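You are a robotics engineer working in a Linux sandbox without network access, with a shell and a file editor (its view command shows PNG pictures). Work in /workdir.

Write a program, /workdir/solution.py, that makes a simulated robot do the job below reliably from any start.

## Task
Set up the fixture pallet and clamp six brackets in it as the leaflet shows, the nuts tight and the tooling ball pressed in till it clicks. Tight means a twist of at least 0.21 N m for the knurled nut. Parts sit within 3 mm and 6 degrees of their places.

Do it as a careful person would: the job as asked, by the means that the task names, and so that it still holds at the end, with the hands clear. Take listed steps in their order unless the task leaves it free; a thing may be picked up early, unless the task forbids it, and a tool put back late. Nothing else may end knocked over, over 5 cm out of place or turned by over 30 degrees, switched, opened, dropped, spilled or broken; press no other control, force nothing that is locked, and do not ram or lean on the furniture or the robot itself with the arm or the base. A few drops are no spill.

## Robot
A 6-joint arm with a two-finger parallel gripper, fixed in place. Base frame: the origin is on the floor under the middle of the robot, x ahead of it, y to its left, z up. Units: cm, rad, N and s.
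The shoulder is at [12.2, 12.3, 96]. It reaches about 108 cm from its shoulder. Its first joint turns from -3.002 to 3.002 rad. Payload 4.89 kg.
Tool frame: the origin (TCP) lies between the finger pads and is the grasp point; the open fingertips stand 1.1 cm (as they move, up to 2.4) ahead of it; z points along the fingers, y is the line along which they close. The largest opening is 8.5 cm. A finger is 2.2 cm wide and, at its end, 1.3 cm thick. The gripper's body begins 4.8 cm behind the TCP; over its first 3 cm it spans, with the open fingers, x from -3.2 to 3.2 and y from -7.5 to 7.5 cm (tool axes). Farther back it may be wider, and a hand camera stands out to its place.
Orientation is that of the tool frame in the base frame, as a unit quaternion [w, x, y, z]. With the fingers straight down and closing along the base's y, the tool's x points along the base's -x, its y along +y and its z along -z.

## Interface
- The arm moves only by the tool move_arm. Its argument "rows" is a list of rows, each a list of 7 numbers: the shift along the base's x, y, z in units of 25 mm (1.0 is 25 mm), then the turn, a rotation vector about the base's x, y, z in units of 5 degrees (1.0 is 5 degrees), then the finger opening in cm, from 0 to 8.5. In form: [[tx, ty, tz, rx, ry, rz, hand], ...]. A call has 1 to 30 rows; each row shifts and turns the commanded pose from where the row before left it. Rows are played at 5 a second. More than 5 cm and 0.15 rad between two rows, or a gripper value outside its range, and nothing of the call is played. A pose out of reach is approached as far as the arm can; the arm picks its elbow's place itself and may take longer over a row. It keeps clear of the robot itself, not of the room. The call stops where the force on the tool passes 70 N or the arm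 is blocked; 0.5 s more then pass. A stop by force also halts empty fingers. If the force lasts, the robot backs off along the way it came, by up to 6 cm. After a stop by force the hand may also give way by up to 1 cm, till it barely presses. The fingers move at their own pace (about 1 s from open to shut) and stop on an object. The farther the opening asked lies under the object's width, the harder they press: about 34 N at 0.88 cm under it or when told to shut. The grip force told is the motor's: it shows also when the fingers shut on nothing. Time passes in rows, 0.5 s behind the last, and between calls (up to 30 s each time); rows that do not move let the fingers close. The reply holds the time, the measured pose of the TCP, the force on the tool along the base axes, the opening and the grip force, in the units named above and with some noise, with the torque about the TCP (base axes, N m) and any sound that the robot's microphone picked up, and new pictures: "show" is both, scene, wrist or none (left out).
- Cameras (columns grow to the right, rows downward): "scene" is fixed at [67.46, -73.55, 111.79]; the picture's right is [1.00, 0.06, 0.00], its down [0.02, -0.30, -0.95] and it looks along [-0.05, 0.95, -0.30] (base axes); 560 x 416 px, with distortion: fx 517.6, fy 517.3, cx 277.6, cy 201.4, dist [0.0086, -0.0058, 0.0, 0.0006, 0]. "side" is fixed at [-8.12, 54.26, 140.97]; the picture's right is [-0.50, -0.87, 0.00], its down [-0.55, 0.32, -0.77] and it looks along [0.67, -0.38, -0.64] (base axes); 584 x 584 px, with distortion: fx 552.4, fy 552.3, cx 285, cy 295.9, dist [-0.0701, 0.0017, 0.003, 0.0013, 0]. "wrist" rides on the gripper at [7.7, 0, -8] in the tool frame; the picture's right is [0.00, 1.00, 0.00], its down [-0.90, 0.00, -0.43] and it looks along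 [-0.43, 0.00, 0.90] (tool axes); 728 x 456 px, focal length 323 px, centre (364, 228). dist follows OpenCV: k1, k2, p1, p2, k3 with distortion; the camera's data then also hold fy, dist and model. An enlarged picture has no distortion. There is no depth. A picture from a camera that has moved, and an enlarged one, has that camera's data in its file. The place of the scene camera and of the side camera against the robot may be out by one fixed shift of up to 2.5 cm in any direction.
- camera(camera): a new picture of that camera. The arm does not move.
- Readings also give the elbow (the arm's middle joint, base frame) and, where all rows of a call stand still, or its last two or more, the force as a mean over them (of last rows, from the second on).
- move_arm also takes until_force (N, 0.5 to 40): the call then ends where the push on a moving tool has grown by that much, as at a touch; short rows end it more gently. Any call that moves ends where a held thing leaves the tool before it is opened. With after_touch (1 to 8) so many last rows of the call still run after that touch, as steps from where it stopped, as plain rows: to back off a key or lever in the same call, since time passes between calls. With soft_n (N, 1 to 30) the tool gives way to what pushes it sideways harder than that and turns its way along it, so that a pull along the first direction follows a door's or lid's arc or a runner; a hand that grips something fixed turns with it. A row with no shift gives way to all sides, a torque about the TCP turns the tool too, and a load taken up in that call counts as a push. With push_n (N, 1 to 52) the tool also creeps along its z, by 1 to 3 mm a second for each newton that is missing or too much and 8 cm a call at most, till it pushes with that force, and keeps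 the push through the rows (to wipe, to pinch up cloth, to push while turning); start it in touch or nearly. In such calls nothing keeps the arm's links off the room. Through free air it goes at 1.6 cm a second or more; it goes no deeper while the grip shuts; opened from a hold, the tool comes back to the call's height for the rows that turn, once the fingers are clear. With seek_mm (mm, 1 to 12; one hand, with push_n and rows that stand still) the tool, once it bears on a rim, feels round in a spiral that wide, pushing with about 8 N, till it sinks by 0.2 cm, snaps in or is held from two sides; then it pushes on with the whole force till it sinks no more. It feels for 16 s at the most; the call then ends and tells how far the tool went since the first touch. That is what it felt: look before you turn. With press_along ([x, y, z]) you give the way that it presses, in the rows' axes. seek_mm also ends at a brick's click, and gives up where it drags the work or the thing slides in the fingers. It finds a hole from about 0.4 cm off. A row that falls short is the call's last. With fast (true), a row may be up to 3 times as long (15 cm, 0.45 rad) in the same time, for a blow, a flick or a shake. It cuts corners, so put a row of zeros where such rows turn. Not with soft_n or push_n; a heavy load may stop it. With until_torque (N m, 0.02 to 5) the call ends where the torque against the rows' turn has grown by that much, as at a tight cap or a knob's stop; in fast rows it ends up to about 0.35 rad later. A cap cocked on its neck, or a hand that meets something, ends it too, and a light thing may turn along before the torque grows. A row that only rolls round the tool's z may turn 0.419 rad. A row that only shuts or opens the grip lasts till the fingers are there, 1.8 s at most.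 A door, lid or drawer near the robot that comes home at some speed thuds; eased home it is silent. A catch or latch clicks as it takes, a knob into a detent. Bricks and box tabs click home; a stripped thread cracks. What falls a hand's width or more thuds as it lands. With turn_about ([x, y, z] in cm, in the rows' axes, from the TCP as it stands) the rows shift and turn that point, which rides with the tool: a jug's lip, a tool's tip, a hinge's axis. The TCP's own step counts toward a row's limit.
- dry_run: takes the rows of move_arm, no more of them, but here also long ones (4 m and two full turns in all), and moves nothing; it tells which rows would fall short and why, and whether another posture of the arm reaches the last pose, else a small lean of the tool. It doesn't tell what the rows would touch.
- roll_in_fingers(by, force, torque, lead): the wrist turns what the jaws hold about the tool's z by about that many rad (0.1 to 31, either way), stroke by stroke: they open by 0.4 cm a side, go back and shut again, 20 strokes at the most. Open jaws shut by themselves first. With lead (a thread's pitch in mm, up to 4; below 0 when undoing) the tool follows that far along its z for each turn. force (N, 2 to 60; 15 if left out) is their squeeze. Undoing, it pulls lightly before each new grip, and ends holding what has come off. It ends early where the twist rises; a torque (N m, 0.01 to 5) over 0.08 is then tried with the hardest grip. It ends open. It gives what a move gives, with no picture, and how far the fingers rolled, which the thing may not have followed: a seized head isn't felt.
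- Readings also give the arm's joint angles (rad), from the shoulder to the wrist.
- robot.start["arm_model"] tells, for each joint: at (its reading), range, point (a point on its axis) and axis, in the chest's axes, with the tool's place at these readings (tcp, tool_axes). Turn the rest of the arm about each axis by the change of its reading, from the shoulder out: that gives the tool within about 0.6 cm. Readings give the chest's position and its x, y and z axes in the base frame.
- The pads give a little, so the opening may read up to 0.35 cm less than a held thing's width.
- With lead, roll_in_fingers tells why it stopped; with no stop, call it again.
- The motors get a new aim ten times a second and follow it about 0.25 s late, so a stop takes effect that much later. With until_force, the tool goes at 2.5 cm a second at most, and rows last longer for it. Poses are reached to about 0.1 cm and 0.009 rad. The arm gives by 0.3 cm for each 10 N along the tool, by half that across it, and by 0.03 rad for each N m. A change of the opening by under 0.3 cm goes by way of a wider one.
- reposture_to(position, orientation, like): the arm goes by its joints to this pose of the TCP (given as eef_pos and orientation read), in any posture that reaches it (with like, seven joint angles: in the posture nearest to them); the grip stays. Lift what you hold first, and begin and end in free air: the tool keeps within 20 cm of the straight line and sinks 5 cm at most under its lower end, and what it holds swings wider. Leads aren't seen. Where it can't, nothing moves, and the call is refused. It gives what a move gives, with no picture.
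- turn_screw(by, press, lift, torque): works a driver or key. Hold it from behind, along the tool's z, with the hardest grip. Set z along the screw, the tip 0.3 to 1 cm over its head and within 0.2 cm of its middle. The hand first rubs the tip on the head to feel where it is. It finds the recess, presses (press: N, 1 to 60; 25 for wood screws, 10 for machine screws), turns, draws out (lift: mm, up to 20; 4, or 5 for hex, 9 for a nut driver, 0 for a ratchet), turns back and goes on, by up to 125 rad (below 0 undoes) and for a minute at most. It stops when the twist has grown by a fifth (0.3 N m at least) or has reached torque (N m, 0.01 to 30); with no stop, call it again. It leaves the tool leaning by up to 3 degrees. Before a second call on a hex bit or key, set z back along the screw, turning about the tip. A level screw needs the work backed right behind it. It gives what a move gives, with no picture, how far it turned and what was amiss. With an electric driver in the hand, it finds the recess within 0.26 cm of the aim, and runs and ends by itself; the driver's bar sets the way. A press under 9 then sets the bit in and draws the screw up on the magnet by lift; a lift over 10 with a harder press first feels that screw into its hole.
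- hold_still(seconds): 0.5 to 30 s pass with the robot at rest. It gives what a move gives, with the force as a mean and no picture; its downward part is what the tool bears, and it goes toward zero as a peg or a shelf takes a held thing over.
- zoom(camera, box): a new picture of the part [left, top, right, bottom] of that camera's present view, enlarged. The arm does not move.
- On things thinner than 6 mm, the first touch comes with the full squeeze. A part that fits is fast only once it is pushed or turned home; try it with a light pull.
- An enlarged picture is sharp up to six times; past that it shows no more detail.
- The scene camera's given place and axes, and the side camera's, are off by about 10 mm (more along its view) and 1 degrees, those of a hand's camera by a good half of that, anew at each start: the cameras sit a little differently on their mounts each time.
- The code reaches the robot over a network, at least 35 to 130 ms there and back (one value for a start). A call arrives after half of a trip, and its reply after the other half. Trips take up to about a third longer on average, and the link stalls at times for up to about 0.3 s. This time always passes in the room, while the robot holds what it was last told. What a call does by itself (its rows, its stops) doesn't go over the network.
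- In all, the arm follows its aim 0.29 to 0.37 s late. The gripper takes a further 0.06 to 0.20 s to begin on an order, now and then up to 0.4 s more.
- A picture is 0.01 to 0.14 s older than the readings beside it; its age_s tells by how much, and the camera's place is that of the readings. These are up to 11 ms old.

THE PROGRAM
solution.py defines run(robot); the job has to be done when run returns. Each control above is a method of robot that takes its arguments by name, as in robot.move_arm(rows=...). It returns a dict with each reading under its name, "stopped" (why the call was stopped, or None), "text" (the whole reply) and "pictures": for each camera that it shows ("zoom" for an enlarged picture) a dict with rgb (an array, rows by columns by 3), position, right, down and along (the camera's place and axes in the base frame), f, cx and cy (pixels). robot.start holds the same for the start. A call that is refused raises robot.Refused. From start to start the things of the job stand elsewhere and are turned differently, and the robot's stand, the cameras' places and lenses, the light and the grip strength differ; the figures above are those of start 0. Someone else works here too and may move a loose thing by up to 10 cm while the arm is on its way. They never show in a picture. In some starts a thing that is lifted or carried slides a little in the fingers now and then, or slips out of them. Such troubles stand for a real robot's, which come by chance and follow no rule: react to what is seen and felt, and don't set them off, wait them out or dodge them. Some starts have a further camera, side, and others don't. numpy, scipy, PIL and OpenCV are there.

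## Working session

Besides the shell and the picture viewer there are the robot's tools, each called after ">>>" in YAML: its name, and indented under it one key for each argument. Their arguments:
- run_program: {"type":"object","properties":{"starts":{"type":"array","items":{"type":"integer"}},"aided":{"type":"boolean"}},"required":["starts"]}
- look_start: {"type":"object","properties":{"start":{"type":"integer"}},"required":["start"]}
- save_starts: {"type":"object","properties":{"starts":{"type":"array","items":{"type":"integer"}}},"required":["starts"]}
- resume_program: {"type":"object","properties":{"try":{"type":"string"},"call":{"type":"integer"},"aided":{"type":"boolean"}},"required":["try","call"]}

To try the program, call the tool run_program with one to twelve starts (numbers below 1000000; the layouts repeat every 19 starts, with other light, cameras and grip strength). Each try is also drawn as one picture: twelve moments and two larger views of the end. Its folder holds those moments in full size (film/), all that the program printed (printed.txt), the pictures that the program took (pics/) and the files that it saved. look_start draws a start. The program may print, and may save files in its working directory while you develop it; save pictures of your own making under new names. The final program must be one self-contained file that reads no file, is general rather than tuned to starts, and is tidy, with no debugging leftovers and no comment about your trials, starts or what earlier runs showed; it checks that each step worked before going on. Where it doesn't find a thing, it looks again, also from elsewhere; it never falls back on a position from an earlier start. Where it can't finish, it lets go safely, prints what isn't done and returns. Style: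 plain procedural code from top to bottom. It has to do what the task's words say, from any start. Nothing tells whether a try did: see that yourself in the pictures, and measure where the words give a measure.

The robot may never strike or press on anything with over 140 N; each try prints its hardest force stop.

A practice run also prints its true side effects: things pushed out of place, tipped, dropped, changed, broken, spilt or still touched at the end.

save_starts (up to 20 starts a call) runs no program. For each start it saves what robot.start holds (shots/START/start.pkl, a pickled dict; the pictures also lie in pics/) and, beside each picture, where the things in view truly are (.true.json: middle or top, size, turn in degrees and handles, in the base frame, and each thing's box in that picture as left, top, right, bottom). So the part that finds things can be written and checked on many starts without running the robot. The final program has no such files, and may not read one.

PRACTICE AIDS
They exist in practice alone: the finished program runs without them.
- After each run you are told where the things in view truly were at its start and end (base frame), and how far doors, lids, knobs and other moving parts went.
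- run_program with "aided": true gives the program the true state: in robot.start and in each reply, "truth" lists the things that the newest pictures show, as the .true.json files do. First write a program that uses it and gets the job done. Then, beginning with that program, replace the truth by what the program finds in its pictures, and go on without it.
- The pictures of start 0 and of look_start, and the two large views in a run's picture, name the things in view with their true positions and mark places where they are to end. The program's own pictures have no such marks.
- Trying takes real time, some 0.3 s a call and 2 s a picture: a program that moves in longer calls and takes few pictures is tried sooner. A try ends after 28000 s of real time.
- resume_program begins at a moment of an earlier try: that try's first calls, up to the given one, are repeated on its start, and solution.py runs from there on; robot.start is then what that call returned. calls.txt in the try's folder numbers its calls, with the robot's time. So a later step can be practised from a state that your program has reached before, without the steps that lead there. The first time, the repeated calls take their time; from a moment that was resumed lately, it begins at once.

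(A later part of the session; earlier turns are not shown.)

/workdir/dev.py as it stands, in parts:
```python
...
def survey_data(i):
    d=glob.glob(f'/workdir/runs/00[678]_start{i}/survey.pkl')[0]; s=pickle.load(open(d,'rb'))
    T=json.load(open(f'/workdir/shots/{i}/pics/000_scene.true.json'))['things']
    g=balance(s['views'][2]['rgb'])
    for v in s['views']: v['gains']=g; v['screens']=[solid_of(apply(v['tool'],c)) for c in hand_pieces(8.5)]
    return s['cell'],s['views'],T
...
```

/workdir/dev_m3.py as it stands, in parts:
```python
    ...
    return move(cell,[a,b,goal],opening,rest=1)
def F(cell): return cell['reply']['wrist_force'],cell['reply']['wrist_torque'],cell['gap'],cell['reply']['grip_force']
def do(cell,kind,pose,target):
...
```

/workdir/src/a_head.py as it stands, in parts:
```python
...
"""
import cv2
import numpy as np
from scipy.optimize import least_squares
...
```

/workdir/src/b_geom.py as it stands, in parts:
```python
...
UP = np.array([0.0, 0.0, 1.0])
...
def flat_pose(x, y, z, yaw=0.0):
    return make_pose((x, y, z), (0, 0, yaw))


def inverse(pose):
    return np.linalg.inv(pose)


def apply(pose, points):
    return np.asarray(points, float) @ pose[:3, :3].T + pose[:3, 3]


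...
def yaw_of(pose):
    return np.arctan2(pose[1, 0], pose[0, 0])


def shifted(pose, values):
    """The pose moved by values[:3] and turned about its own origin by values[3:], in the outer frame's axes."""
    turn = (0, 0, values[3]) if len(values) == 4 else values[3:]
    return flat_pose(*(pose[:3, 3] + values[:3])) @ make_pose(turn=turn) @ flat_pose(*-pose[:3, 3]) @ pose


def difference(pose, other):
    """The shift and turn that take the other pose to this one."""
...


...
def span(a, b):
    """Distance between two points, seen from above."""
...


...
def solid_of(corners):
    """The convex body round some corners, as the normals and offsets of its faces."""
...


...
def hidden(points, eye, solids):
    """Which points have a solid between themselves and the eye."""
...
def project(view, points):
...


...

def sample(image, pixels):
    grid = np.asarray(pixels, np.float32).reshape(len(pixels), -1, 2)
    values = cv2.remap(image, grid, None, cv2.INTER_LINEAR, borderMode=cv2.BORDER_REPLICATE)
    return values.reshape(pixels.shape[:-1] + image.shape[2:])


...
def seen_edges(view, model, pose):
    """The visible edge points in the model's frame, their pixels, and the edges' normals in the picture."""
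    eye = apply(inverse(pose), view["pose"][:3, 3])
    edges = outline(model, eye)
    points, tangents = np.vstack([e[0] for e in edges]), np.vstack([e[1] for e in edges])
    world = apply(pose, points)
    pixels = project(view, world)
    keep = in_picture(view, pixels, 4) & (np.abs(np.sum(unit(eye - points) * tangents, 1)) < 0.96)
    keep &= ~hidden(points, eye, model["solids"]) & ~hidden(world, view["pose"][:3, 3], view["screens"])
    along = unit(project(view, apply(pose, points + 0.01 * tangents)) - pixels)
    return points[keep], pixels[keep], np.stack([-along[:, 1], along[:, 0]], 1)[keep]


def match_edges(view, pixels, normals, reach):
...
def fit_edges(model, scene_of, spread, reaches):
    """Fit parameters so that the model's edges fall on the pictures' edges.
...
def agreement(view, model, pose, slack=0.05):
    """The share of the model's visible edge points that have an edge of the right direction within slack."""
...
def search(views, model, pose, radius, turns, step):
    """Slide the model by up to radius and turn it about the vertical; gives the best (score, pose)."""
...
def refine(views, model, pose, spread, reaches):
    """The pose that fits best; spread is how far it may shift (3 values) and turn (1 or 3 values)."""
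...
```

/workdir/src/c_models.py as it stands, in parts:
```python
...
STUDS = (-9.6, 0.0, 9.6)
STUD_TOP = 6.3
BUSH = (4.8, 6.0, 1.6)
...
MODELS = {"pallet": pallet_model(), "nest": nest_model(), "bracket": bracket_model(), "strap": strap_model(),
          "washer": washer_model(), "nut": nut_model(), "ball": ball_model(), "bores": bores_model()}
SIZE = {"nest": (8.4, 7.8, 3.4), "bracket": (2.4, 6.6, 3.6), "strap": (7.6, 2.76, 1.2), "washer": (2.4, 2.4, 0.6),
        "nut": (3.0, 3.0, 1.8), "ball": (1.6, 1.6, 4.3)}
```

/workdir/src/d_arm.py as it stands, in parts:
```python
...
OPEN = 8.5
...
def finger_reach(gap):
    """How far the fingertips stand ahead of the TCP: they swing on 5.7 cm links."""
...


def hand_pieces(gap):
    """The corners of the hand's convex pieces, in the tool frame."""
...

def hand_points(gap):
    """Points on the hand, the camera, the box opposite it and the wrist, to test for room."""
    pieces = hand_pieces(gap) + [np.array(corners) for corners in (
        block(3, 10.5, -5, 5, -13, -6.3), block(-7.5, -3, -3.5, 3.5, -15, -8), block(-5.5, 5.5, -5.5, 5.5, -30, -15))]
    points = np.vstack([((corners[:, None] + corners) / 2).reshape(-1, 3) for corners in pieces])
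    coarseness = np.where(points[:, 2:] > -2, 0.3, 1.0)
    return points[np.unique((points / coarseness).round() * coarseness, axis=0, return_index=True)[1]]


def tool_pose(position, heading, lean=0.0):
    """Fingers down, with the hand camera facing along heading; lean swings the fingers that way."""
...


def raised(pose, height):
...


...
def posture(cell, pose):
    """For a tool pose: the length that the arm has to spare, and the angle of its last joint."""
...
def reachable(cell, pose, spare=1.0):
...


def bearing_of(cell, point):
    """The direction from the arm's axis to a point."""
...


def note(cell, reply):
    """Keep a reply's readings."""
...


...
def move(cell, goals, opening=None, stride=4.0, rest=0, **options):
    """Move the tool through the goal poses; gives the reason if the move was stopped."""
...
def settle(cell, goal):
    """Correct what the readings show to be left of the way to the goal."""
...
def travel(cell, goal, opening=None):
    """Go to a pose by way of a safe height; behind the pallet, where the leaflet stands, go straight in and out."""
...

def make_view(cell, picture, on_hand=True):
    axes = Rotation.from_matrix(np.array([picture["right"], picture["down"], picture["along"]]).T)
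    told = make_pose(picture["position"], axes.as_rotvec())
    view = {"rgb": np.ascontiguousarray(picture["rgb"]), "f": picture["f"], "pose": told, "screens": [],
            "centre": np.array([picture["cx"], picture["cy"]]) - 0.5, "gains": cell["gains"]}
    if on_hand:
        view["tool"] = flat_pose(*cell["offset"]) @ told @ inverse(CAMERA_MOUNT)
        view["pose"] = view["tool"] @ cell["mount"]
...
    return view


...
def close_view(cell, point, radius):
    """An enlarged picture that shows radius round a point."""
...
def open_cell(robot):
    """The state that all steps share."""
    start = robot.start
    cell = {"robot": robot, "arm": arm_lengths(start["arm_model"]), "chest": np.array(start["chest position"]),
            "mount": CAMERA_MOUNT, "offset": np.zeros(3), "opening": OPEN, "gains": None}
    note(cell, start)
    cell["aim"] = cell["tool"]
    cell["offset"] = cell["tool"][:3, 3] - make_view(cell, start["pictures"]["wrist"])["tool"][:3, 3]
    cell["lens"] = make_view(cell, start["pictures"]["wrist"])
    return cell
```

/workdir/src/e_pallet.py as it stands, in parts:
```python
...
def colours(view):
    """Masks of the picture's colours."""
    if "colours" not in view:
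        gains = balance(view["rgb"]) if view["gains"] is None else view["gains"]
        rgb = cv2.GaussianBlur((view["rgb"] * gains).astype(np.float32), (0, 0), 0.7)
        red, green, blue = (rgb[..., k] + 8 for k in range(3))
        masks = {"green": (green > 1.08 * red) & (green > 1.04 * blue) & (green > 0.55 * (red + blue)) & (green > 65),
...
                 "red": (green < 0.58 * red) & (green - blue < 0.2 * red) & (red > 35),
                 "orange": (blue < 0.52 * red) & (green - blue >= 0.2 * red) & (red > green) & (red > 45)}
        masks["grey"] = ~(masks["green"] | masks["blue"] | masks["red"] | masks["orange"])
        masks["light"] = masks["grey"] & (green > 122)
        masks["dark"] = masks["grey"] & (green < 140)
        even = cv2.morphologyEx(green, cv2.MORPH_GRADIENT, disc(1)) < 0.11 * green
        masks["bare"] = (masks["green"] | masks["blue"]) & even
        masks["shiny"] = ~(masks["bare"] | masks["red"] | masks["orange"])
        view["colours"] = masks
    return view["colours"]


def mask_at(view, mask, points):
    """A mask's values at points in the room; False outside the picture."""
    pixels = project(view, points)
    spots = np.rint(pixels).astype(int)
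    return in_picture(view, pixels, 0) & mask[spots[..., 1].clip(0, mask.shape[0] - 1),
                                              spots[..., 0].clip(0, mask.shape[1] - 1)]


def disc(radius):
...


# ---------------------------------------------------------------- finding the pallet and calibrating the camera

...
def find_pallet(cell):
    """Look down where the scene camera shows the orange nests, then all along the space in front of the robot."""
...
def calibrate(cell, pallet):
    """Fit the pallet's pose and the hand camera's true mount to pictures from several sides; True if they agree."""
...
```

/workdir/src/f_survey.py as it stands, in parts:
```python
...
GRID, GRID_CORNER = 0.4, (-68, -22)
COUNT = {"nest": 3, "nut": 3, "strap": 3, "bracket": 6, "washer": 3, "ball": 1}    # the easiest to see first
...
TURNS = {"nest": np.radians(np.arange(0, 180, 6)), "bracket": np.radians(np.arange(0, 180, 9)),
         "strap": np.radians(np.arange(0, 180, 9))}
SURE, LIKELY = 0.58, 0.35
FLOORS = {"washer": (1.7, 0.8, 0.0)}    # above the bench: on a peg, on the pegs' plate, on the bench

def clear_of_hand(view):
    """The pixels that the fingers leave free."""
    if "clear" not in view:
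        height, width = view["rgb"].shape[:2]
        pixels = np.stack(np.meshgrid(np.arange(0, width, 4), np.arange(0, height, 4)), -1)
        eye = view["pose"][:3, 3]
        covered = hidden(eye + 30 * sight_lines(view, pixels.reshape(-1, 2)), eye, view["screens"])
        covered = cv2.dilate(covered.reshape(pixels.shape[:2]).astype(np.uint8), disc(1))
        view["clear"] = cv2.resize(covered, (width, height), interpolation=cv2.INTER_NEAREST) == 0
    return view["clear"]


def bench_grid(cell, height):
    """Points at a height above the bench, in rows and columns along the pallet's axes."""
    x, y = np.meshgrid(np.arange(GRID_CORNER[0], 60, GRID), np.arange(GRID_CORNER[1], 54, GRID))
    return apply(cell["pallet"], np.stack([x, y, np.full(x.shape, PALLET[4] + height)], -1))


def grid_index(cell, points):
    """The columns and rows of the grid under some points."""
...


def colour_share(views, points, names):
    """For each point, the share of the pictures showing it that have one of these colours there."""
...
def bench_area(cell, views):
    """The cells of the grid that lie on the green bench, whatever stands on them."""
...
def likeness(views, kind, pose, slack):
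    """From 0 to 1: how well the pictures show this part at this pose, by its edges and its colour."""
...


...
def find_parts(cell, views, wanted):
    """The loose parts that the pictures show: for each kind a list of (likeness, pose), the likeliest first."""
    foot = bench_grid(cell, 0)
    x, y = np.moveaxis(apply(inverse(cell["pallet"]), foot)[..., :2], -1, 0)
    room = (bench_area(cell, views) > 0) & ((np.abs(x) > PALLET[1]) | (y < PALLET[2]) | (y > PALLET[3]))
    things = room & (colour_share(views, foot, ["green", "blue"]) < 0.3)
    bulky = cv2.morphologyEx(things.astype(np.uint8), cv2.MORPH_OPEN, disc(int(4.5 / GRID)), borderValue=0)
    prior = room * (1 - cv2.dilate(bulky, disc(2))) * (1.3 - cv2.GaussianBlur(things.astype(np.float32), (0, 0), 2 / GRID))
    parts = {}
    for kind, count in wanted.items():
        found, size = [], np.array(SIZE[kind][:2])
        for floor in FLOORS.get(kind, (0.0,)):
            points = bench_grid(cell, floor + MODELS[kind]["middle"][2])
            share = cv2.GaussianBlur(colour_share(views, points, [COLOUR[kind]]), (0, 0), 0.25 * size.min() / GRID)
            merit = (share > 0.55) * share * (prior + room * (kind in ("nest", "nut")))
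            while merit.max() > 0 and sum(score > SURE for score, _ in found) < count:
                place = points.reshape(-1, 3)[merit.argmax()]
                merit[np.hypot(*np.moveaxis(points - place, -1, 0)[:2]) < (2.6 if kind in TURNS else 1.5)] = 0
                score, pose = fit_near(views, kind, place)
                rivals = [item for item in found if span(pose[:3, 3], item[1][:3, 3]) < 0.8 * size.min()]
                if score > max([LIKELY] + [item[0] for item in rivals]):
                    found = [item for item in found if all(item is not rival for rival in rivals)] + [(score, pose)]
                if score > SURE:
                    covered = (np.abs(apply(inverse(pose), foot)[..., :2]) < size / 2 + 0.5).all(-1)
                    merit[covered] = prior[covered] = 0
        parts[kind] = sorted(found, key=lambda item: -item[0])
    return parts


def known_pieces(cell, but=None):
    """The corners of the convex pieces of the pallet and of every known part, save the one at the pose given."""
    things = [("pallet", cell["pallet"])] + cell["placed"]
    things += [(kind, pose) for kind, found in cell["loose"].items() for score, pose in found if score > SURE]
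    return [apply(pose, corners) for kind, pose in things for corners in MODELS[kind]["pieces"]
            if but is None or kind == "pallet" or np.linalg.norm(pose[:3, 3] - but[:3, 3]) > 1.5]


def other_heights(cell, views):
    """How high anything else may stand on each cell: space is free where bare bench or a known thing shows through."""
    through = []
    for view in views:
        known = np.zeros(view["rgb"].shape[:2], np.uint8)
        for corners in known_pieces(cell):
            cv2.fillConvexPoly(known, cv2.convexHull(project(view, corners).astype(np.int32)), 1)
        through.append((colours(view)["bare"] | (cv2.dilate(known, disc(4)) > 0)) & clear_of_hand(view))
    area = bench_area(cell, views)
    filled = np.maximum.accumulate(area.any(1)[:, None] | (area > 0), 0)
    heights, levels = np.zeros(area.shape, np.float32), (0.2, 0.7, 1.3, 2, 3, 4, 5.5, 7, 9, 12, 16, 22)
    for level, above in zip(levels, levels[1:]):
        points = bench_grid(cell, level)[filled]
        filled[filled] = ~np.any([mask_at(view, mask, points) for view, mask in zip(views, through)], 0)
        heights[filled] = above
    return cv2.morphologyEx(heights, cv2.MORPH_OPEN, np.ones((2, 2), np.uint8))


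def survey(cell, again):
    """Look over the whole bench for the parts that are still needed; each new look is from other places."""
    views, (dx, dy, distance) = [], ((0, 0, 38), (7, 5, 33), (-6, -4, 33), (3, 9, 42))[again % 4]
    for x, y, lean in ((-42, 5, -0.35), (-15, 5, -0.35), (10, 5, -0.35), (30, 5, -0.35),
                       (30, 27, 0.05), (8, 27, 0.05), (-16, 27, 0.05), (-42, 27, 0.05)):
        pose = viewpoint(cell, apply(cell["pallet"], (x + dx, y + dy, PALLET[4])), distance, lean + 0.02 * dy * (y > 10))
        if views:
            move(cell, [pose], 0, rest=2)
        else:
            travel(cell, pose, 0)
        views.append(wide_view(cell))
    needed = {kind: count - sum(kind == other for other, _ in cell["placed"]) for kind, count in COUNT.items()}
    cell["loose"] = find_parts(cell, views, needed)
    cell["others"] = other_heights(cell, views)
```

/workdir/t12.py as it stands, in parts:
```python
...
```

View /workdir/m.png

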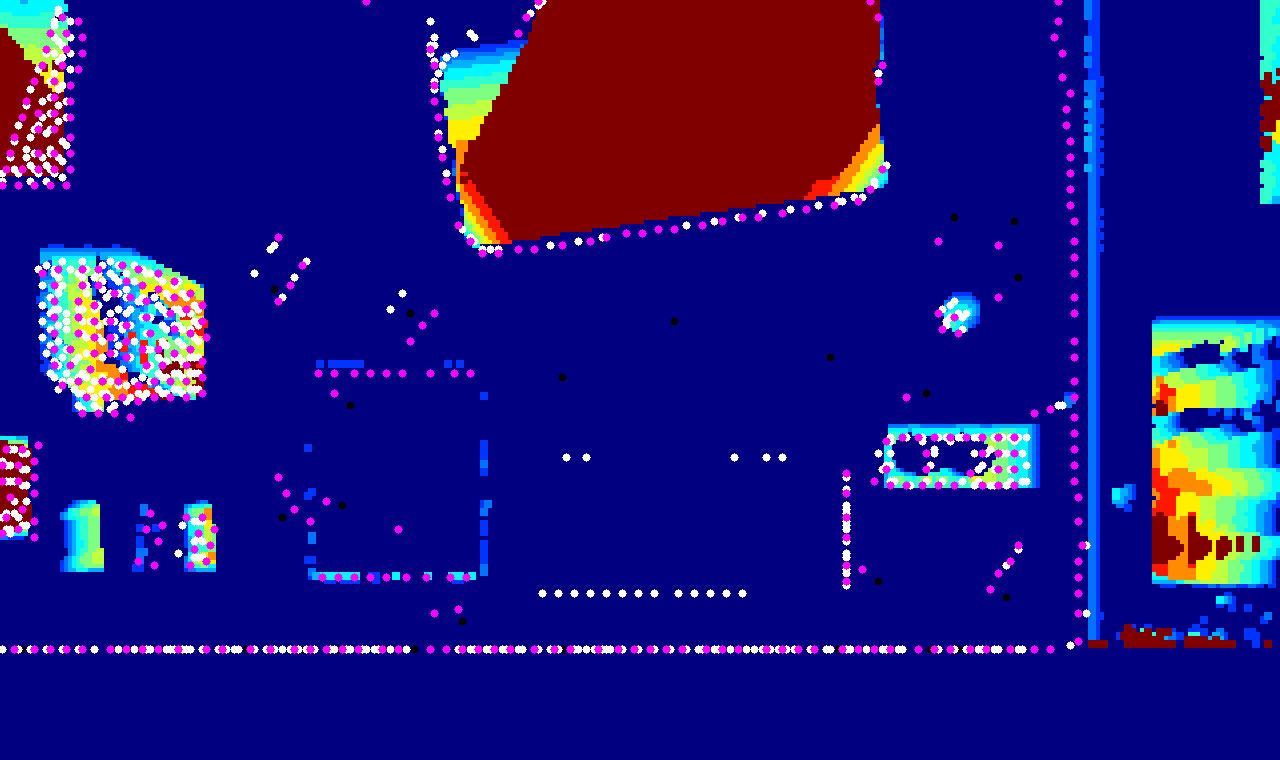

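```bash
cd /workdir && python3 - <<'E'
s=open('src/f_survey.py').read()
a=s.index('def clear_of_hand('); b=s.index('def bench_grid(')
s=s[:a]+s[b:]
s=s.replace('''    prior = room * (1 - cv2.dilate(bulky, disc(2))) * (''','''    room = cv2.erode(room.astype(np.uint8), disc(2))
    prior = room * (1 - cv2.dilate(bulky, disc(3))) * (''')
s=s.replace("merit = (share > 0.55) * share","merit = (share > (0.55 if kind in TURNS else 0.7)) * share")
s=s.replace("SURE, LIKELY = 0.58, 0.35","SURE, LIKELY = 0.55, 0.35")
s=s.replace("clear_of_hand(view)",'view["clear"]')
s=s.replace('''        known = np.zeros(view["rgb"].shape[:2], np.uint8)
        for corners in known_pieces(cell):
            cv2.fillConvexPoly(known, cv2.convexHull(project(view, corners).astype(np.int32)), 1)
        through.append((colours(view)["bare"] | (cv2.dilate(known, disc(4)) > 0)) & view["clear"])
''','''        through.append((colours(view)["bare"] | silhouette(view, known_pieces(cell), 4)) & view["clear"])
''')
s=s.replace('''for kind, found in cell["loose"].items() for score, pose in found if score > SURE]''','''for kind, found in cell["loose"].items() for _, pose in found[:still_needed(cell)[kind]]]''')
s=s.replace('''    needed = {kind: count - sum(kind == other for other, _ in cell["placed"]) for kind, count in COUNT.items()}
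    cell["loose"] = find_parts(cell, views, needed)
''','''    cell["loose"] = find_parts(cell, views, still_needed(cell))
''')
s=s.replace('''def known_pieces(''','''def still_needed(cell):
    return {kind: count - sum(kind == other for other, _ in cell["placed"]) for kind, count in COUNT.items()}


def known_pieces(''')
open('src/f_survey.py','w').write(s)
s=open('src/e_pallet.py').read()
s=s.replace('''"blue": (red < 0.9 * blue) & (green < 1.02 * blue) & (blue > 85),''','''"blue": (red < np.where(blue > 145, 0.9, 0.66) * blue) & (green < 1.02 * blue) & (blue > 75),''')
a=s.index('def mask_at('); b=s.index('# ---------------------------------------------------------------- finding the pallet')
helpers=s[a:b]; s=s[:a]+s[b:]
open('src/e_pallet.py','w').write(s)
s=open('src/b_geom.py').read()
s=s.replace('def sample(image',helpers+'''def silhouette(view, pieces, margin):
    """The pixels that some convex pieces cover, and a margin round them."""
    covered = np.zeros(view["rgb"].shape[:2], np.uint8)
    for corners in pieces:
        cv2.fillConvexPoly(covered, cv2.convexHull(project(view, corners).astype(np.int32)), 1)
    return cv2.dilate(covered, disc(margin)) > 0


def sample(image''')
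s=s.replace('''    keep &= ~hidden(points, eye, model["solids"]) & ~hidden(world, view["pose"][:3, 3], view["screens"])
''','''    keep &= ~hidden(points, eye, model["solids"])
    doubtful = keep & ~mask_at(view, view["clear"], world)
    if doubtful.any():
        keep[doubtful] = ~hidden(world[doubtful], view["pose"][:3, 3], view["screens"])
''')
open('src/b_geom.py','w').write(s)
s=open('src/d_arm.py').read()
s=s.replace('''"pose": told, "screens": [],''','''"pose": told,''')
s=s.replace('''        view["screens"] = [solid_of(apply(view["tool"], corners)) for corners in hand_pieces(cell["gap"])]
    return view''','''        add_screens(view, [apply(view["tool"], corners) for corners in hand_pieces(cell["gap"])])
    return view''')
s=s.replace('''def make_view(''','''def add_screens(view, pieces):
    """Note the things that stand in a picture's way."""
    view["screens"] = [solid_of(corners) for corners in pieces]
    view["clear"] = ~silhouette(view, pieces, 3)


def make_view(''')
open('src/d_arm.py','w').write(s)
s=open('dev.py').read()
s=s.replace("v['screens']=[solid_of(apply(v['tool'],c)) for c in hand_pieces(8.5)]","add_screens(v,[apply(v['tool'],c) for c in hand_pieces(8.5)])")
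open('dev.py','w').write(s)
E
sed -i "s/for v in V: v\['screens'\]=.*/for v in V: add_screens(v,[apply(v['tool'],c) for c in hand_pieces(0)])/" t12.py;  OMP_NUM_THREADS=1 python3 t12.py | tail -7 | cut -c1-130
cat > src/g_pick.py <<'E'
# ---------------------------------------------------------------- choosing a grasp

# A grip: the direction in which the fingers close (None: any), the part's width there, the grip's middle, how far
# the fingertips go past that middle, how low they may go, and whether the part can be fitted with this grip.
GRIPS = {"nest": [(None, 1.8, (0, 0, 2.4), 1.05, 1.32, True)],
         "bracket": [(np.pi / 2, 5.8, (0, 0, 3.44), 1.7, 0.9, True), (np.pi / 2, 5.8, (0, 0, 3.44), 0.85, 0.9, True),
                     (0.0, 0.8, (0, 0, 2.3), 1.0, 0.9, False)],
         "strap": [(np.pi / 2, 2.78, (0, 0, 0.6), 0.48, 0.12, True), (0.0, 7.6, (0, 0, 0.4), 0.28, 0.12, False),
                   (np.pi / 2, 2.78, (1.6, 0, 0.6), 0.48, 0.12, False), (np.pi / 2, 2.78, (-1.6, 0, 0.6), 0.48, 0.12, False)],
         "washer": [(None, 2.37, (0, 0, 0.3), 0.75, -0.45, True)],
         "nut": [(None, 2.95, (0, 0, 1.2), 1.03, 0.15, True)],
         "ball": [(None, 1.57, (0, 0, 2.0), 0.52, 1.3, True)]}
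LEANS = np.radians([0, 10, 20, 30, 38, -10, -20, -30, -40, -50])
STAND_OFF = 5.5


def obstacle_maps(cell, pose):
    """Height maps of what stands round a part, widened by two margins, each with the cost of touching it."""
    known = np.zeros_like(cell["others"])
    for corners in sorted(known_pieces(cell, pose), key=lambda corners: corners[:, 2].max()):
        cv2.fillConvexPoly(known, cv2.convexHull(grid_index(cell, corners)), corners[:, 2].max() - cell["bench"])
    floor, others = pose[2, 3] - cell["bench"], cell["others"]
    if floor > 0.6:
        others = np.where(others > floor + 5.5, others, 0).astype(np.float32)
    return [(known, 10), (cv2.dilate(known, disc(1)), 3), (cv2.dilate(known, disc(3)), 0.4),
            (others, 3), (cv2.dilate(others, disc(2)), 0.4)]


def clash(cell, maps, points):
    """The cost of having the hand's points there."""
    columns, rows = grid_index(cell, points).T
    rows, columns = rows.clip(0, maps[0][0].shape[0] - 1), columns.clip(0, maps[0][0].shape[1] - 1)
    above = points[:, 2] - cell["bench"]
    cost = 100.0 * (above.min() < 0.03)
    for heights, weight in maps:
        cost += weight * np.clip(2 * (heights[rows, columns] - above).max(), 0, 1)
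    return cost


def placings(cell, kind, target, held):
    """The ways round that the part may sit at its target and the arm can put it there, the easiest first."""
    turns = (0, np.pi) if kind != "bracket" else (0,)
    poses = [target @ flat_pose(0, 0, 0, turn) for turn in turns]
    poses = [pose for pose in poses if reachable(cell, raised(pose, 9) @ inverse(held), 0.5)]
    return sorted(poses, key=lambda pose: abs(posture(cell, pose @ inverse(held))[1]))


def plan_grasp(cell, kind, pose, target, tried):
    """The cheapest grasp of a part, or None; a grasp that is not fit for placing serves to move the part first."""
    maps, best = obstacle_maps(cell, pose), {"cost": 50.0}
    on_peg = kind == "washer" and pose[2, 3] > cell["bench"] + 1.4
    for lean in LEANS:
        for number, (axis, width, middle, past, lowest, fit) in enumerate(GRIPS[kind]):
            fit = fit and lean == 0
            base_cost = 0.3 * number + 2.0 * (not fit) + abs(lean)
            if base_cost > best["cost"]:
                continue
            lowest = lowest if on_peg else max(lowest, 0.12)
            past = min(past, (middle[2] - lowest - 1.1 * abs(np.sin(lean))) / np.cos(lean))
            headings = np.arange(24) * np.pi / 12 if axis is None else axis + np.array([-0.5, 0.5]) * np.pi
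            for room in (1.5, 0.7):
                opening = min(OPEN, width + room)
                points = np.vstack([hand_points(opening), hand_points(width)])
                for heading in headings + (yaw_of(pose) if kind in TURNS else bearing_of(cell, pose[:3, 3])):
                    tool = tool_pose(apply(pose, middle), heading, lean) @ flat_pose(0, 0, past - finger_reach(width))
                    if not (reachable(cell, tool, 0.6) and reachable(cell, raised(tool, 3), 0.3)):
                        continue
                    held = inverse(tool) @ (pose if kind in TURNS else flat_pose(*pose[:3, 3], heading))
                    if fit and not placings(cell, kind, target, held):
                        continue
                    cost = base_cost + 0.35 * (room < 1) + 0.04 * abs(posture(cell, tool)[1])
                    cost += 0.08 * np.linalg.norm(difference(tool, cell["tool"])[3:]) * (span(tool[:3, 3], cell["tool"][:3, 3]) < 6)
                    cost += 4.0 * sum((np.abs(difference(tool, other)) < (0.6, 0.6, 0.4, 0.3, 0.3, 0.3)).all() for other in tried)
                    if cost < best["cost"]:
                        cost += clash(cell, maps, apply(tool, points))
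                    if cost < best["cost"]:
                        best = {"cost": cost, "tool": tool, "held": held, "width": width, "opening": opening, "fit": fit}
    return best if "tool" in best else None


# ---------------------------------------------------------------- picking a part up

def look_closely(cell, kind, pose):
    """Measure a loose part from just above it; gives its pose, or None if it is not there."""
    model = MODELS[kind]
    view = close_view(cell, apply(pose, model["middle"]), max(SIZE[kind]) / 2 + 1.4)
    pose = search([view], model, pose, 1.2, np.radians(np.arange(-12, 13, 3)) if kind in TURNS else [0], 0.08)[1]
    pose = refine([view], model, pose, (0.3, 0.3, 0.1, 0.05 if kind in TURNS else 1e-4), (0.3, 0.2, 0.1, 0.06))
    if likeness([view], kind, pose, 0.05) < 0.5:
        return None
    if pose[2, 3] < cell["bench"] + 0.15:
        pose = refine([view], model, raised(pose, cell["bench"] - pose[2, 3]), (0.3, 0.3, 1e-4, 1e-4), (0.1, 0.06))
    if kind == "bracket":
        ends = [pose, pose @ flat_pose(0, 0, 0, np.pi)]
        pose = max(ends, key=lambda end: agreement(view, MODELS["bores"], end, 0.06))
    return pose


def backed_off(cell, tool):
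    """The pose from which a grasp is approached."""
    for distance in (STAND_OFF, 4.0):
        pose = tool @ flat_pose(0, 0, -distance)
        if reachable(cell, pose, 0.3):
            break
    return pose


def let_go(cell, opening):
    move(cell, [], opening, rest=3)
    move(cell, [backed_off(cell, cell["aim"])], stride=1.5, rest=1)


def holding(cell, grasp):
    return abs(cell["gap"] - grasp["width"]) < 0.3 and cell["reply"]["grip_force"] > 8


def pick(cell, kind, pose, target, tried):
    """Look at a part from above, take it and lift it; gives the grasp, or None."""
    grasp = plan_grasp(cell, kind, pose, target, tried)
    for _ in range(3):
        if grasp is None or travel(cell, backed_off(cell, grasp["tool"]), grasp["opening"]):
            return None
        seen = look_closely(cell, kind, pose)
        if seen is None:
            return None
        hover, pose = grasp["tool"], seen
        grasp = plan_grasp(cell, kind, pose, target, tried)
        if grasp and (np.abs(difference(grasp["tool"], hover)) < (1.5, 1.5, 1.5, 0.3, 0.3, 0.3)).all():
            break
    else:
        return None
    move(cell, [grasp["tool"] @ flat_pose(0, 0, -4.5)], grasp["opening"], rest=1)
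    move(cell, [grasp["tool"] @ flat_pose(0, 0, -0.6)], stride=0.5, until_force=6) or move(
        cell, [grasp["tool"]], stride=0.2, rest=1, until_force=6)
    if np.linalg.norm(difference(grasp["tool"], cell["tool"])[:3]) < 0.4:
        settle(cell, grasp["tool"])
        move(cell, [], 0, rest=2)
        if holding(cell, grasp):
            grasp["held"] = inverse(cell["tool"]) @ grasp["tool"] @ grasp["held"]
            move(cell, [raised(cell["aim"], 3)], stride=1)
            return grasp
    tried.append(grasp["tool"])
    let_go(cell, grasp["opening"])
    return None


def set_down(cell, kind, grasp):
    """Stand the held part on a free spot of the bench where it is easy to take; gives its pose, or None."""
    pose = cell["tool"] @ grasp["held"]
    maps = obstacle_maps(cell, flat_pose(0, 0, cell["bench"]))
    free = (maps[0][0] + cell["others"] == 0) & cell["green"]
    room, spots = GRID * cv2.distanceTransform(free.astype(np.uint8), cv2.DIST_L2, 5), bench_grid(cell, 0)
    points, best = hand_points(grasp["opening"]), (np.inf, None)
    for spot, clear in zip(spots[::3, ::3].reshape(-1, 3), room[::3, ::3].ravel()):
        spare = clear - np.hypot(*SIZE[kind][:2]) / 2
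        if spare < 0.3 or not reachable(cell, tool_pose(spot + 8 * UP, bearing_of(cell, spot)), 4):
            continue
        for turn in (0, -0.8, 0.8, -1.6, 1.6):
            cost = 3 / min(spare, 4.0) + 0.01 * span(spot, pose[:3, 3]) + 0.1 * abs(turn)
            place = flat_pose(*spot, yaw_of(pose) + bearing_of(cell, spot) - bearing_of(cell, pose[:3, 3]) + turn)
            tool = place @ inverse(grasp["held"])
            if cost < best[0] and reachable(cell, tool):
                best = min(best, (cost + clash(cell, maps, apply(tool, points)), place), key=lambda item: item[0])
    place = best[1]
    if place is None or travel(cell, raised(place, 2.5) @ inverse(grasp["held"])) or not measure_held(cell, kind, grasp):
        return None
    move(cell, [raised(place, 1) @ inverse(grasp["held"])], stride=0.5, until_force=6) or move(
        cell, [raised(place, -0.3) @ inverse(grasp["held"])], stride=0.15, until_force=4)
    let_go(cell, grasp["opening"])
    return place


def measure_held(cell, kind, grasp):
    """Measure how the part lies in the fingers, in which it may have slid or swung; False if it is gone."""
    if not holding(cell, grasp):
        return False
    model, best = MODELS[kind], (0.0, grasp["held"])
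    view = close_view(cell, apply(cell["tool"] @ grasp["held"], model["middle"]) - 0.4 * UP, max(SIZE[kind]) / 2 + 1.0)
    down = -cell["tool"][2, :3]
    for pitch in (0, -0.15, 0.15):
        for slide in (0, 0.3, 0.6, 0.9, 1.2, -0.3, -0.6):
            start = shifted(grasp["held"], np.r_[slide * down, 0, pitch, 0])
            held = shifted(start, fit_edges(model, lambda v: [(view, view["tool"] @ shifted(start, v))],
                                            (0.3, 0.2, 0.3, 0.02, 0.08, 0.03), (0.35, 0.25, 0.15, 0.08, 0.05)))
            best = max(best, (agreement(view, model, view["tool"] @ held, 0.04), held), key=lambda item: item[0])
            if best[0] > 0.7:
                break
        if best[0] > 0.6:
            break
    if best[0] > 0.4:
        grasp["held"] = inverse(cell["tool"]) @ view["tool"] @ best[1]
    return True


E
cat > src/h_place.py <<'E'
# ---------------------------------------------------------------- fitting a part

# Heights in the pallet's frame: of a seated part's underside, of the first thing that it meets on its way down,
# and of what the fingertips would meet.
SEAT = {"nest": 0.0, "bracket": 0.8, "strap": 3.8, "washer": 5.0, "nut": 5.6, "ball": 0.25}
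ENTRY = {"nest": STUD_TOP, "bracket": 1.2, "strap": STUD_TOP, "washer": STUD_TOP, "nut": STUD_TOP, "ball": BUSH[2]}
TIP_FLOOR = {"nest": 0.0, "bracket": 1.2, "strap": 3.0, "washer": 5.0, "nut": 5.0, "ball": BUSH[2]}
NUT_PITCH_MM, NUT_TWIST = 1.25, 0.33


def targets(cell):
    """Every part and its place, in the leaflet's order."""
    places = [("nest", x, 0, 0) for x in STUDS]
    places += [("bracket", x + side, 0, 0) for x in STUDS for side in (-2.4, 2.4)]
    places += [("strap", x, 0, 0) for x in STUDS]
    places += [(kind, x, 0, np.pi / 2) for kind in ("washer", "nut") for x in STUDS]
    places += [("ball", *BUSH[:2], np.pi / 2)]
    return [(kind, cell["pallet"] @ flat_pose(x, y, SEAT[kind], yaw)) for kind, x, y, yaw in places]


def height_left(cell, grasp, target):
    """How far the held part is above its seat."""
    return (cell["tool"] @ grasp["held"])[2, 3] - target[2, 3]


def lower(cell, grasp, target, height, force):
    """Lower the held part towards a height above its seat, until it presses with the force."""
    goal = raised(target, height) @ inverse(grasp["held"])
    return move(cell, [raised(cell["aim"], goal[2, 3] - cell["aim"][2, 3])], stride=0.3, until_force=force)


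def insert(cell, kind, grasp, target):
    """Put the held part in its place; False if it will not go there or has left the fingers."""
    entry = ENTRY[kind] - SEAT[kind]
    if travel(cell, raised(target, entry + 2.2) @ inverse(grasp["held"])):
        return False
    for attempt in range(5):
        if not measure_held(cell, kind, grasp):
            return False
        aside = flat_pose(0.09 * np.cos(2.2 * attempt), 0.09 * np.sin(2.2 * attempt), 0) if attempt > 1 else np.eye(4)
        goal = raised(target @ aside, entry + 0.4) @ inverse(grasp["held"])
        move(cell, [goal], stride=0.8, rest=1, until_force=8)
        settle(cell, goal)
        tips = (cell["tool"][2, 3] - finger_reach(grasp["width"])) - height_left(cell, grasp, target) - cell["pallet"][2, 3]
        stop_at = max(-0.3, TIP_FLOOR[kind] + 0.05 - tips)
        lower(cell, grasp, target, stop_at, 8)
        enough = {"nut": entry + 0.1, "ball": entry - 0.5}.get(kind, max(stop_at, 0) + 0.15)
        if height_left(cell, grasp, target) > enough and not measure_held(cell, kind, grasp):
            return False
        if enough < height_left(cell, grasp, target) < entry - 0.5:
            lower(cell, grasp, target, stop_at, 18)
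        if height_left(cell, grasp, target) < enough:
            return holding(cell, grasp)
        move(cell, [raised(cell["aim"], entry + 1.0 - height_left(cell, grasp, target))], stride=0.8, rest=1)
    return False


def tighten(cell):
    """Run the nut down in the fingers until it takes the twist; True if it did."""
    for _ in range(5):
        reply = note(cell, cell["robot"].roll_in_fingers(by=31, force=15, torque=NUT_TWIST, lead=NUT_PITCH_MM))
        cell["aim"] = cell["tool"]
        if reply["stopped"]:
            return True
    return False


def press_home(cell, grasp, target):
    """Press the ball into the bush until it clicks; True if it was heard."""
    for force in (15, 22, 30):
        move(cell, [raised(cell["aim"], -1.5)], stride=0.1, until_force=force)
        if "heard" in cell["reply"]["text"]:
            return True
    return False


def measure_seat(cell, kind, target):
    """How far the part under the hand is from its target; None if it is not to be seen there."""
    model, best = MODELS[kind], (0.45, None)
    view = close_view(cell, apply(target, model["middle"]), max(SIZE[kind]) / 2 + 0.8)
    play = 0.15 if kind == "bracket" else 0.05
    for height in (0, 0.4, 0.8):
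        pose = refine([view], model, raised(target, height), (play, play, 0.2, 0.02 if kind in TURNS else 1e-4), (0.3, 0.2, 0.1, 0.06))
        best = max(best, (likeness([view], kind, pose, 0.05), pose), key=lambda item: item[0])
    return None if best[1] is None else difference(best[1], target)


def fit_part(cell, kind, target):
    """Fetch a part of a kind and fit it at the target; True once it is seen to sit there."""
    tried, looks = [], 0
    for _ in range(10):
        if not cell["loose"][kind]:
            looks += 1
            survey(cell, looks)
            continue
        score, pose = cell["loose"][kind].pop(0)
        grasp = pick(cell, kind, pose, target, tried)
        if grasp is None:
            if score > SURE:
                cell["loose"][kind] = []
            continue
        if not grasp["fit"]:
            place = set_down(cell, kind, grasp)
            cell["loose"][kind] = [] if place is None else [(1.0, place)] + cell["loose"][kind]
            continue
        place = placings(cell, kind, target, grasp["held"])[0]
        done = insert(cell, kind, grasp, place)
        if done and kind == "nut":
            done = tighten(cell)
        if done and kind == "ball":
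            done = press_home(cell, grasp, place)
        let_go(cell, grasp["width"] + 1.2)
        miss = measure_seat(cell, kind, place)
        if done and miss is not None and np.linalg.norm(miss[:3]) < 0.25:
            cell["placed"].append((kind, target))
            return True
        cell["loose"][kind] = []
    return False


def run(robot):
    cell = open_cell(robot)
    pallet = find_pallet(cell)
    if pallet is None or not calibrate(cell, pallet):
        print("Not done: the pallet was not found.")
        return
    survey(cell, 0)
    for kind, target in targets(cell):
        if not fit_part(cell, kind, target):
            print("Not done:", still_needed(cell))
            break
    move(cell, [raised(cell["aim"], 10)], rest=1)
E
python3 - <<'E'
s=open('/workdir/src/f_survey.py').read()
s=s.replace('''    cell["others"] = other_heights(cell, views)
''','''    cell["others"] = other_heights(cell, views)
    cell["green"] = (bench_area(cell, views) > 0) & (colour_share(views, bench_grid(cell, 0), ["blue"]) < 0.3)
''')
open('/workdir/src/f_survey.py','w').write(s)
s=open('/workdir/src/d_arm.py').read()
s=s.replace('"gains": None}','"gains": None, "placed": []}')
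s=s.replace('def hand_points(gap)','@lru_cache\ndef hand_points(gap)')
open('/workdir/src/d_arm.py','w').write(s)
s=open('/workdir/src/a_head.py').read()
s=s.replace('import cv2\n','from functools import lru_cache\n\nimport cv2\n')
open('/workdir/src/a_head.py','w').write(s)
E
cat > dev_log.py <<'E'


# ======== development logging (not part of the final program)
import pickle,builtins,time as _time,traceback
LOG=open('log.txt','w'); np.set_printoptions(precision=2,suppress=True,linewidth=170)
G={'n':0,'pic':0,'t':0,'view':None,'surveys':0,'t0':_time.time(),'truth':None}
def log(*a): builtins.print('%4d'%G['n'],*a,file=LOG,flush=True)
def deg(d): return None if d is None else np.r_[d[:3],np.degrees(d[3:])]
class Count:
    def __init__(s,r): s.r=r; s.start=r.start; s.Refused=r.Refused
    def __getattr__(s,k):
        def f(**kw):
            G['n']+=1; r=getattr(s.r,k)(**kw)
            if r.get('truth'): G['truth']=r['truth']
            st=r.get('stopped'); h=[l for l in r['text'].split('\n') if l.startswith('heard')]
            if k=='roll_in_fingers': log('     ROLL',[l for l in r['text'].split('\n') if l.split(':')[0] not in('orientation','joint angles','elbow','chest position','chest axes','time_s')])
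            elif (st and 'changed by as much' not in st) or h: log('     !!',k,st,h,r.get('eef_pos'),r.get('finger_gap'),r.get('wrist_force'))
            return r
        return f
def slim(v): return {k:v[k] for k in ('f','pose','centre','tool','gains')}|{'png':cv2.imencode('.png',v['rgb'])[1],'gap':v.get('gap')}
def shot(model,pose,name):
    view=G['view']; im=np.ascontiguousarray(view['rgb'][...,::-1]).copy()
    if pose is not None:
        for p in seen_edges(view,model,pose)[1]: cv2.circle(im,tuple((p*16).astype(int)),14,(255,0,255),-1,cv2.LINE_AA,4)
    cv2.imwrite('d%04d_%s.jpg'%(G['n'],name),im)
    pickle.dump((slim(view),pose),open('d%04d_%s.pkl'%(G['n'],name),'wb'))
def wrapped(name):
    def deco(f):
        old=globals()[name]; globals()[name]=lambda *a,**k: f(old,*a,**k)
    return deco
def inP(cell,pose): q=inverse(cell['pallet'])@pose; return np.r_[q[:3,3],np.degrees(yaw_of(q))]
@wrapped('make_view')
def _(old,cell,*a,**k): v=old(cell,*a,**k); v['gap']=cell['gap']; G['view']=v; return v
@wrapped('calibrate')
def _(old,cell,p): r=old(cell,p); log('calibrate',r,r and cell['pallet'][:3,3],r and np.degrees(yaw_of(cell['pallet']))); return r
@wrapped('find_parts')
def _(old,cell,views,wanted):
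    G['surveys']+=1; pickle.dump(dict(cell={k:v for k,v in cell.items() if k not in('robot','reply','lens')},views=[slim(v) for v in views]),open('survey%d.pkl'%G['surveys'],'wb'))
    t=_time.time(); r=old(cell,views,wanted); log('SURVEY %.0fs'%(_time.time()-t))
    for k,L in r.items():
        if wanted[k]: log('   ',k,' '.join('%.2f@%s'%(s,inP(cell,p).round(1).tolist()) for s,p in L[:wanted[k]+2]))
    return r
@wrapped('plan_grasp')
def _(old,cell,kind,pose,*a):
    r=old(cell,kind,pose,*a)
    if r is None or r['cost']>0.3: log('   plan',kind,inP(cell,pose),r and 'cost %.2f fit %s open %.1f lean %.0f posture %s'%(r['cost'],r['fit'],r['opening'],np.degrees(np.arccos(min(1,-r['tool'][2,2]))),np.array(posture(cell,r['tool']))))
    return r
@wrapped('look_closely')
def _(old,cell,kind,pose):
    r=old(cell,kind,pose); shot(MODELS[kind],pose if r is None else r,kind+'_look')
    log('   look',kind,'NOT THERE %s'%inP(cell,pose) if r is None else '%s %.2f moved %s'%(inP(cell,r),likeness([G['view']],kind,r,.05),deg(difference(r,pose))[[0,1,2,5]]), [round(agreement(G['view'],MODELS['bores'],r@flat_pose(0,0,0,t),.06),2) for t in (0,np.pi)] if kind=='bracket' and r is not None else ''); return r
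@wrapped('measure_held')
def _(old,cell,kind,grasp):
    h=grasp['held']; r=old(cell,kind,grasp)
    if r:
        p=cell['tool']@grasp['held']; d=deg(difference(grasp['held'],h)); shot(MODELS[kind],p,kind+'_held')
        log('   held %.2f'%agreement(G['view'],MODELS[kind],p,.04),d,'SLID' if np.abs(d[:3]).max()>.25 or np.abs(d[3:]).max()>3 else '')
    else: log('   held GONE gap',cell['gap'])
    return r
@wrapped('lower')
def _(old,cell,grasp,target,height,force):
    a=deg(difference(cell['tool']@grasp['held'],target)); r=old(cell,grasp,target,height,force); log('   lower',force,bool(r),'from',a[:2],'to',deg(difference(cell['tool']@grasp['held'],target)),cell['reply']['wrist_force']); return r
@wrapped('measure_seat')
def _(old,cell,kind,target):
    r=old(cell,kind,target); p=target if r is None else shifted(target,r); shot(MODELS[kind],p,kind+'_seat'); log('   seat',deg(r),'%.2f'%likeness([G['view']],kind,p,.05)); return r
for _n in ('pick','insert','set_down','tighten','press_home'):
    @wrapped(_n)
    def _(old,cell,*a,_n=_n):
        r=old(cell,*a)
        if r is None or r is False or _n=='set_down': log('  ',_n,'->',r if r is None or r is False else inP(cell,r),'gap',cell['gap'])
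        return r
@wrapped('fit_part')
def _(old,cell,kind,target):
    log('==',kind,inP(cell,target),'sim %.0f real %.0f'%(cell['reply']['time_s'],_time.time()-G['t0'])); r=old(cell,kind,target)
    if not r: log('FAILED',kind)
    return r
@wrapped('run')
def _(old,robot):
    try: old(Count(robot))
    except Exception: log(traceback.format_exc()); raise
    log('END real %.0f'%(_time.time()-G['t0']))
E
./build.sh dev_log.py
```

```text
nest 3 1.364863395690918
nut 3 0.18370270729064941
strap 5 0.9449536800384521
bracket 10 1.7930150032043457
washer 82 1.946274995803833
ball 177 4.173795938491821
built
```

>>> run_program:
  starts: [0]

```text
start 0: the program ran to its end; ended at 473 s after 269 calls; force stops 0; side effects: none; picture: runs/014_start0/film.png
truly, at the start (base frame, cm): twin nest middle [58.6, 34.2, 75.7], turned 135.0 degrees; pallet bracket middle [29.7, 47.9, 75.8], turned 128.0 degrees; pallet bracket middle [33.3, 27.7, 76.2], turned 109.0 degrees; strap clamp middle [68.6, -12.5, 74.6], turned 57.0 degrees; thick washer middle [76.0, -0.3, 76.0], turned -45.0 degrees; twin nest middle [66.2, 21.0, 75.7], turned -26.0 degrees; pallet bracket middle [44.6, 31.9, 76.2], turned 158.0 degrees; pallet bracket middle [23.9, 40.2, 75.8], turned 111.0 degrees; strap clamp middle [86.5, -13.9, 74.6], turned -73.0 degrees; thick washer middle [79.6, -3.9, 76.0], turned -45.0 degrees; twin nest middle [80.3, 14.6, 75.7], turned 117.0 degrees; pallet bracket middle [48.2, 53.9, 75.8], turned 47.0 degrees; pallet bracket middle [50.1, 44.7, 75.8], turned 128.0 degrees; strap clamp middle [75.8, -18.5, 74.6], turned -165.0 degrees; thick washer middle [83.1, -7.4, 76.0], turned -45.0 degrees; knurled nut middle [59.4, -7.9, 74.9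], turned 163.0 degrees
truly, at the end (base frame, cm): twin nest middle [54.6, 10.2, 82.0], turned 124.0 degrees; pallet bracket middle [29.7, 47.9, 75.8], turned 128.0 degrees; pallet bracket middle [33.3, 27.7, 76.2], turned 109.0 degrees; strap clamp middle [68.6, -12.5, 74.6], turned 57.0 degrees; thick washer middle [76.0, -0.3, 76.0], turned -45.0 degrees; twin nest middle [47.9, 16.9, 77.9], turned -44.0 degrees; pallet bracket middle [44.6, 31.9, 76.2], turned 158.0 degrees; pallet bracket middle [23.9, 40.2, 75.8], turned 111.0 degrees; strap clamp middle [86.5, -13.9, 74.6], turned -73.0 degrees; thick washer middle [79.6, -3.9, 76.0], turned -45.0 degrees; twin nest middle [54.6, 10.1, 78.6], turned 129.0 degrees; pallet bracket middle [48.2, 53.9, 75.8], turned 47.0 degrees; pallet bracket middle [50.1, 44.7, 75.8], turned 128.0 degrees; strap clamp middle [75.8, -18.5, 74.6], turned -165.0 degrees; thick washer middle [83.1, -7.4, 76.0], turned -45.0 degrees; knurled nut middle [59.4, -7.9, 74.9], turned 163.0 degrees
Not done: {'nest': 2, 'nut': 3, 'strap': 3, 'bracket': 6, 'washer': 3, 'ball': 1}
```

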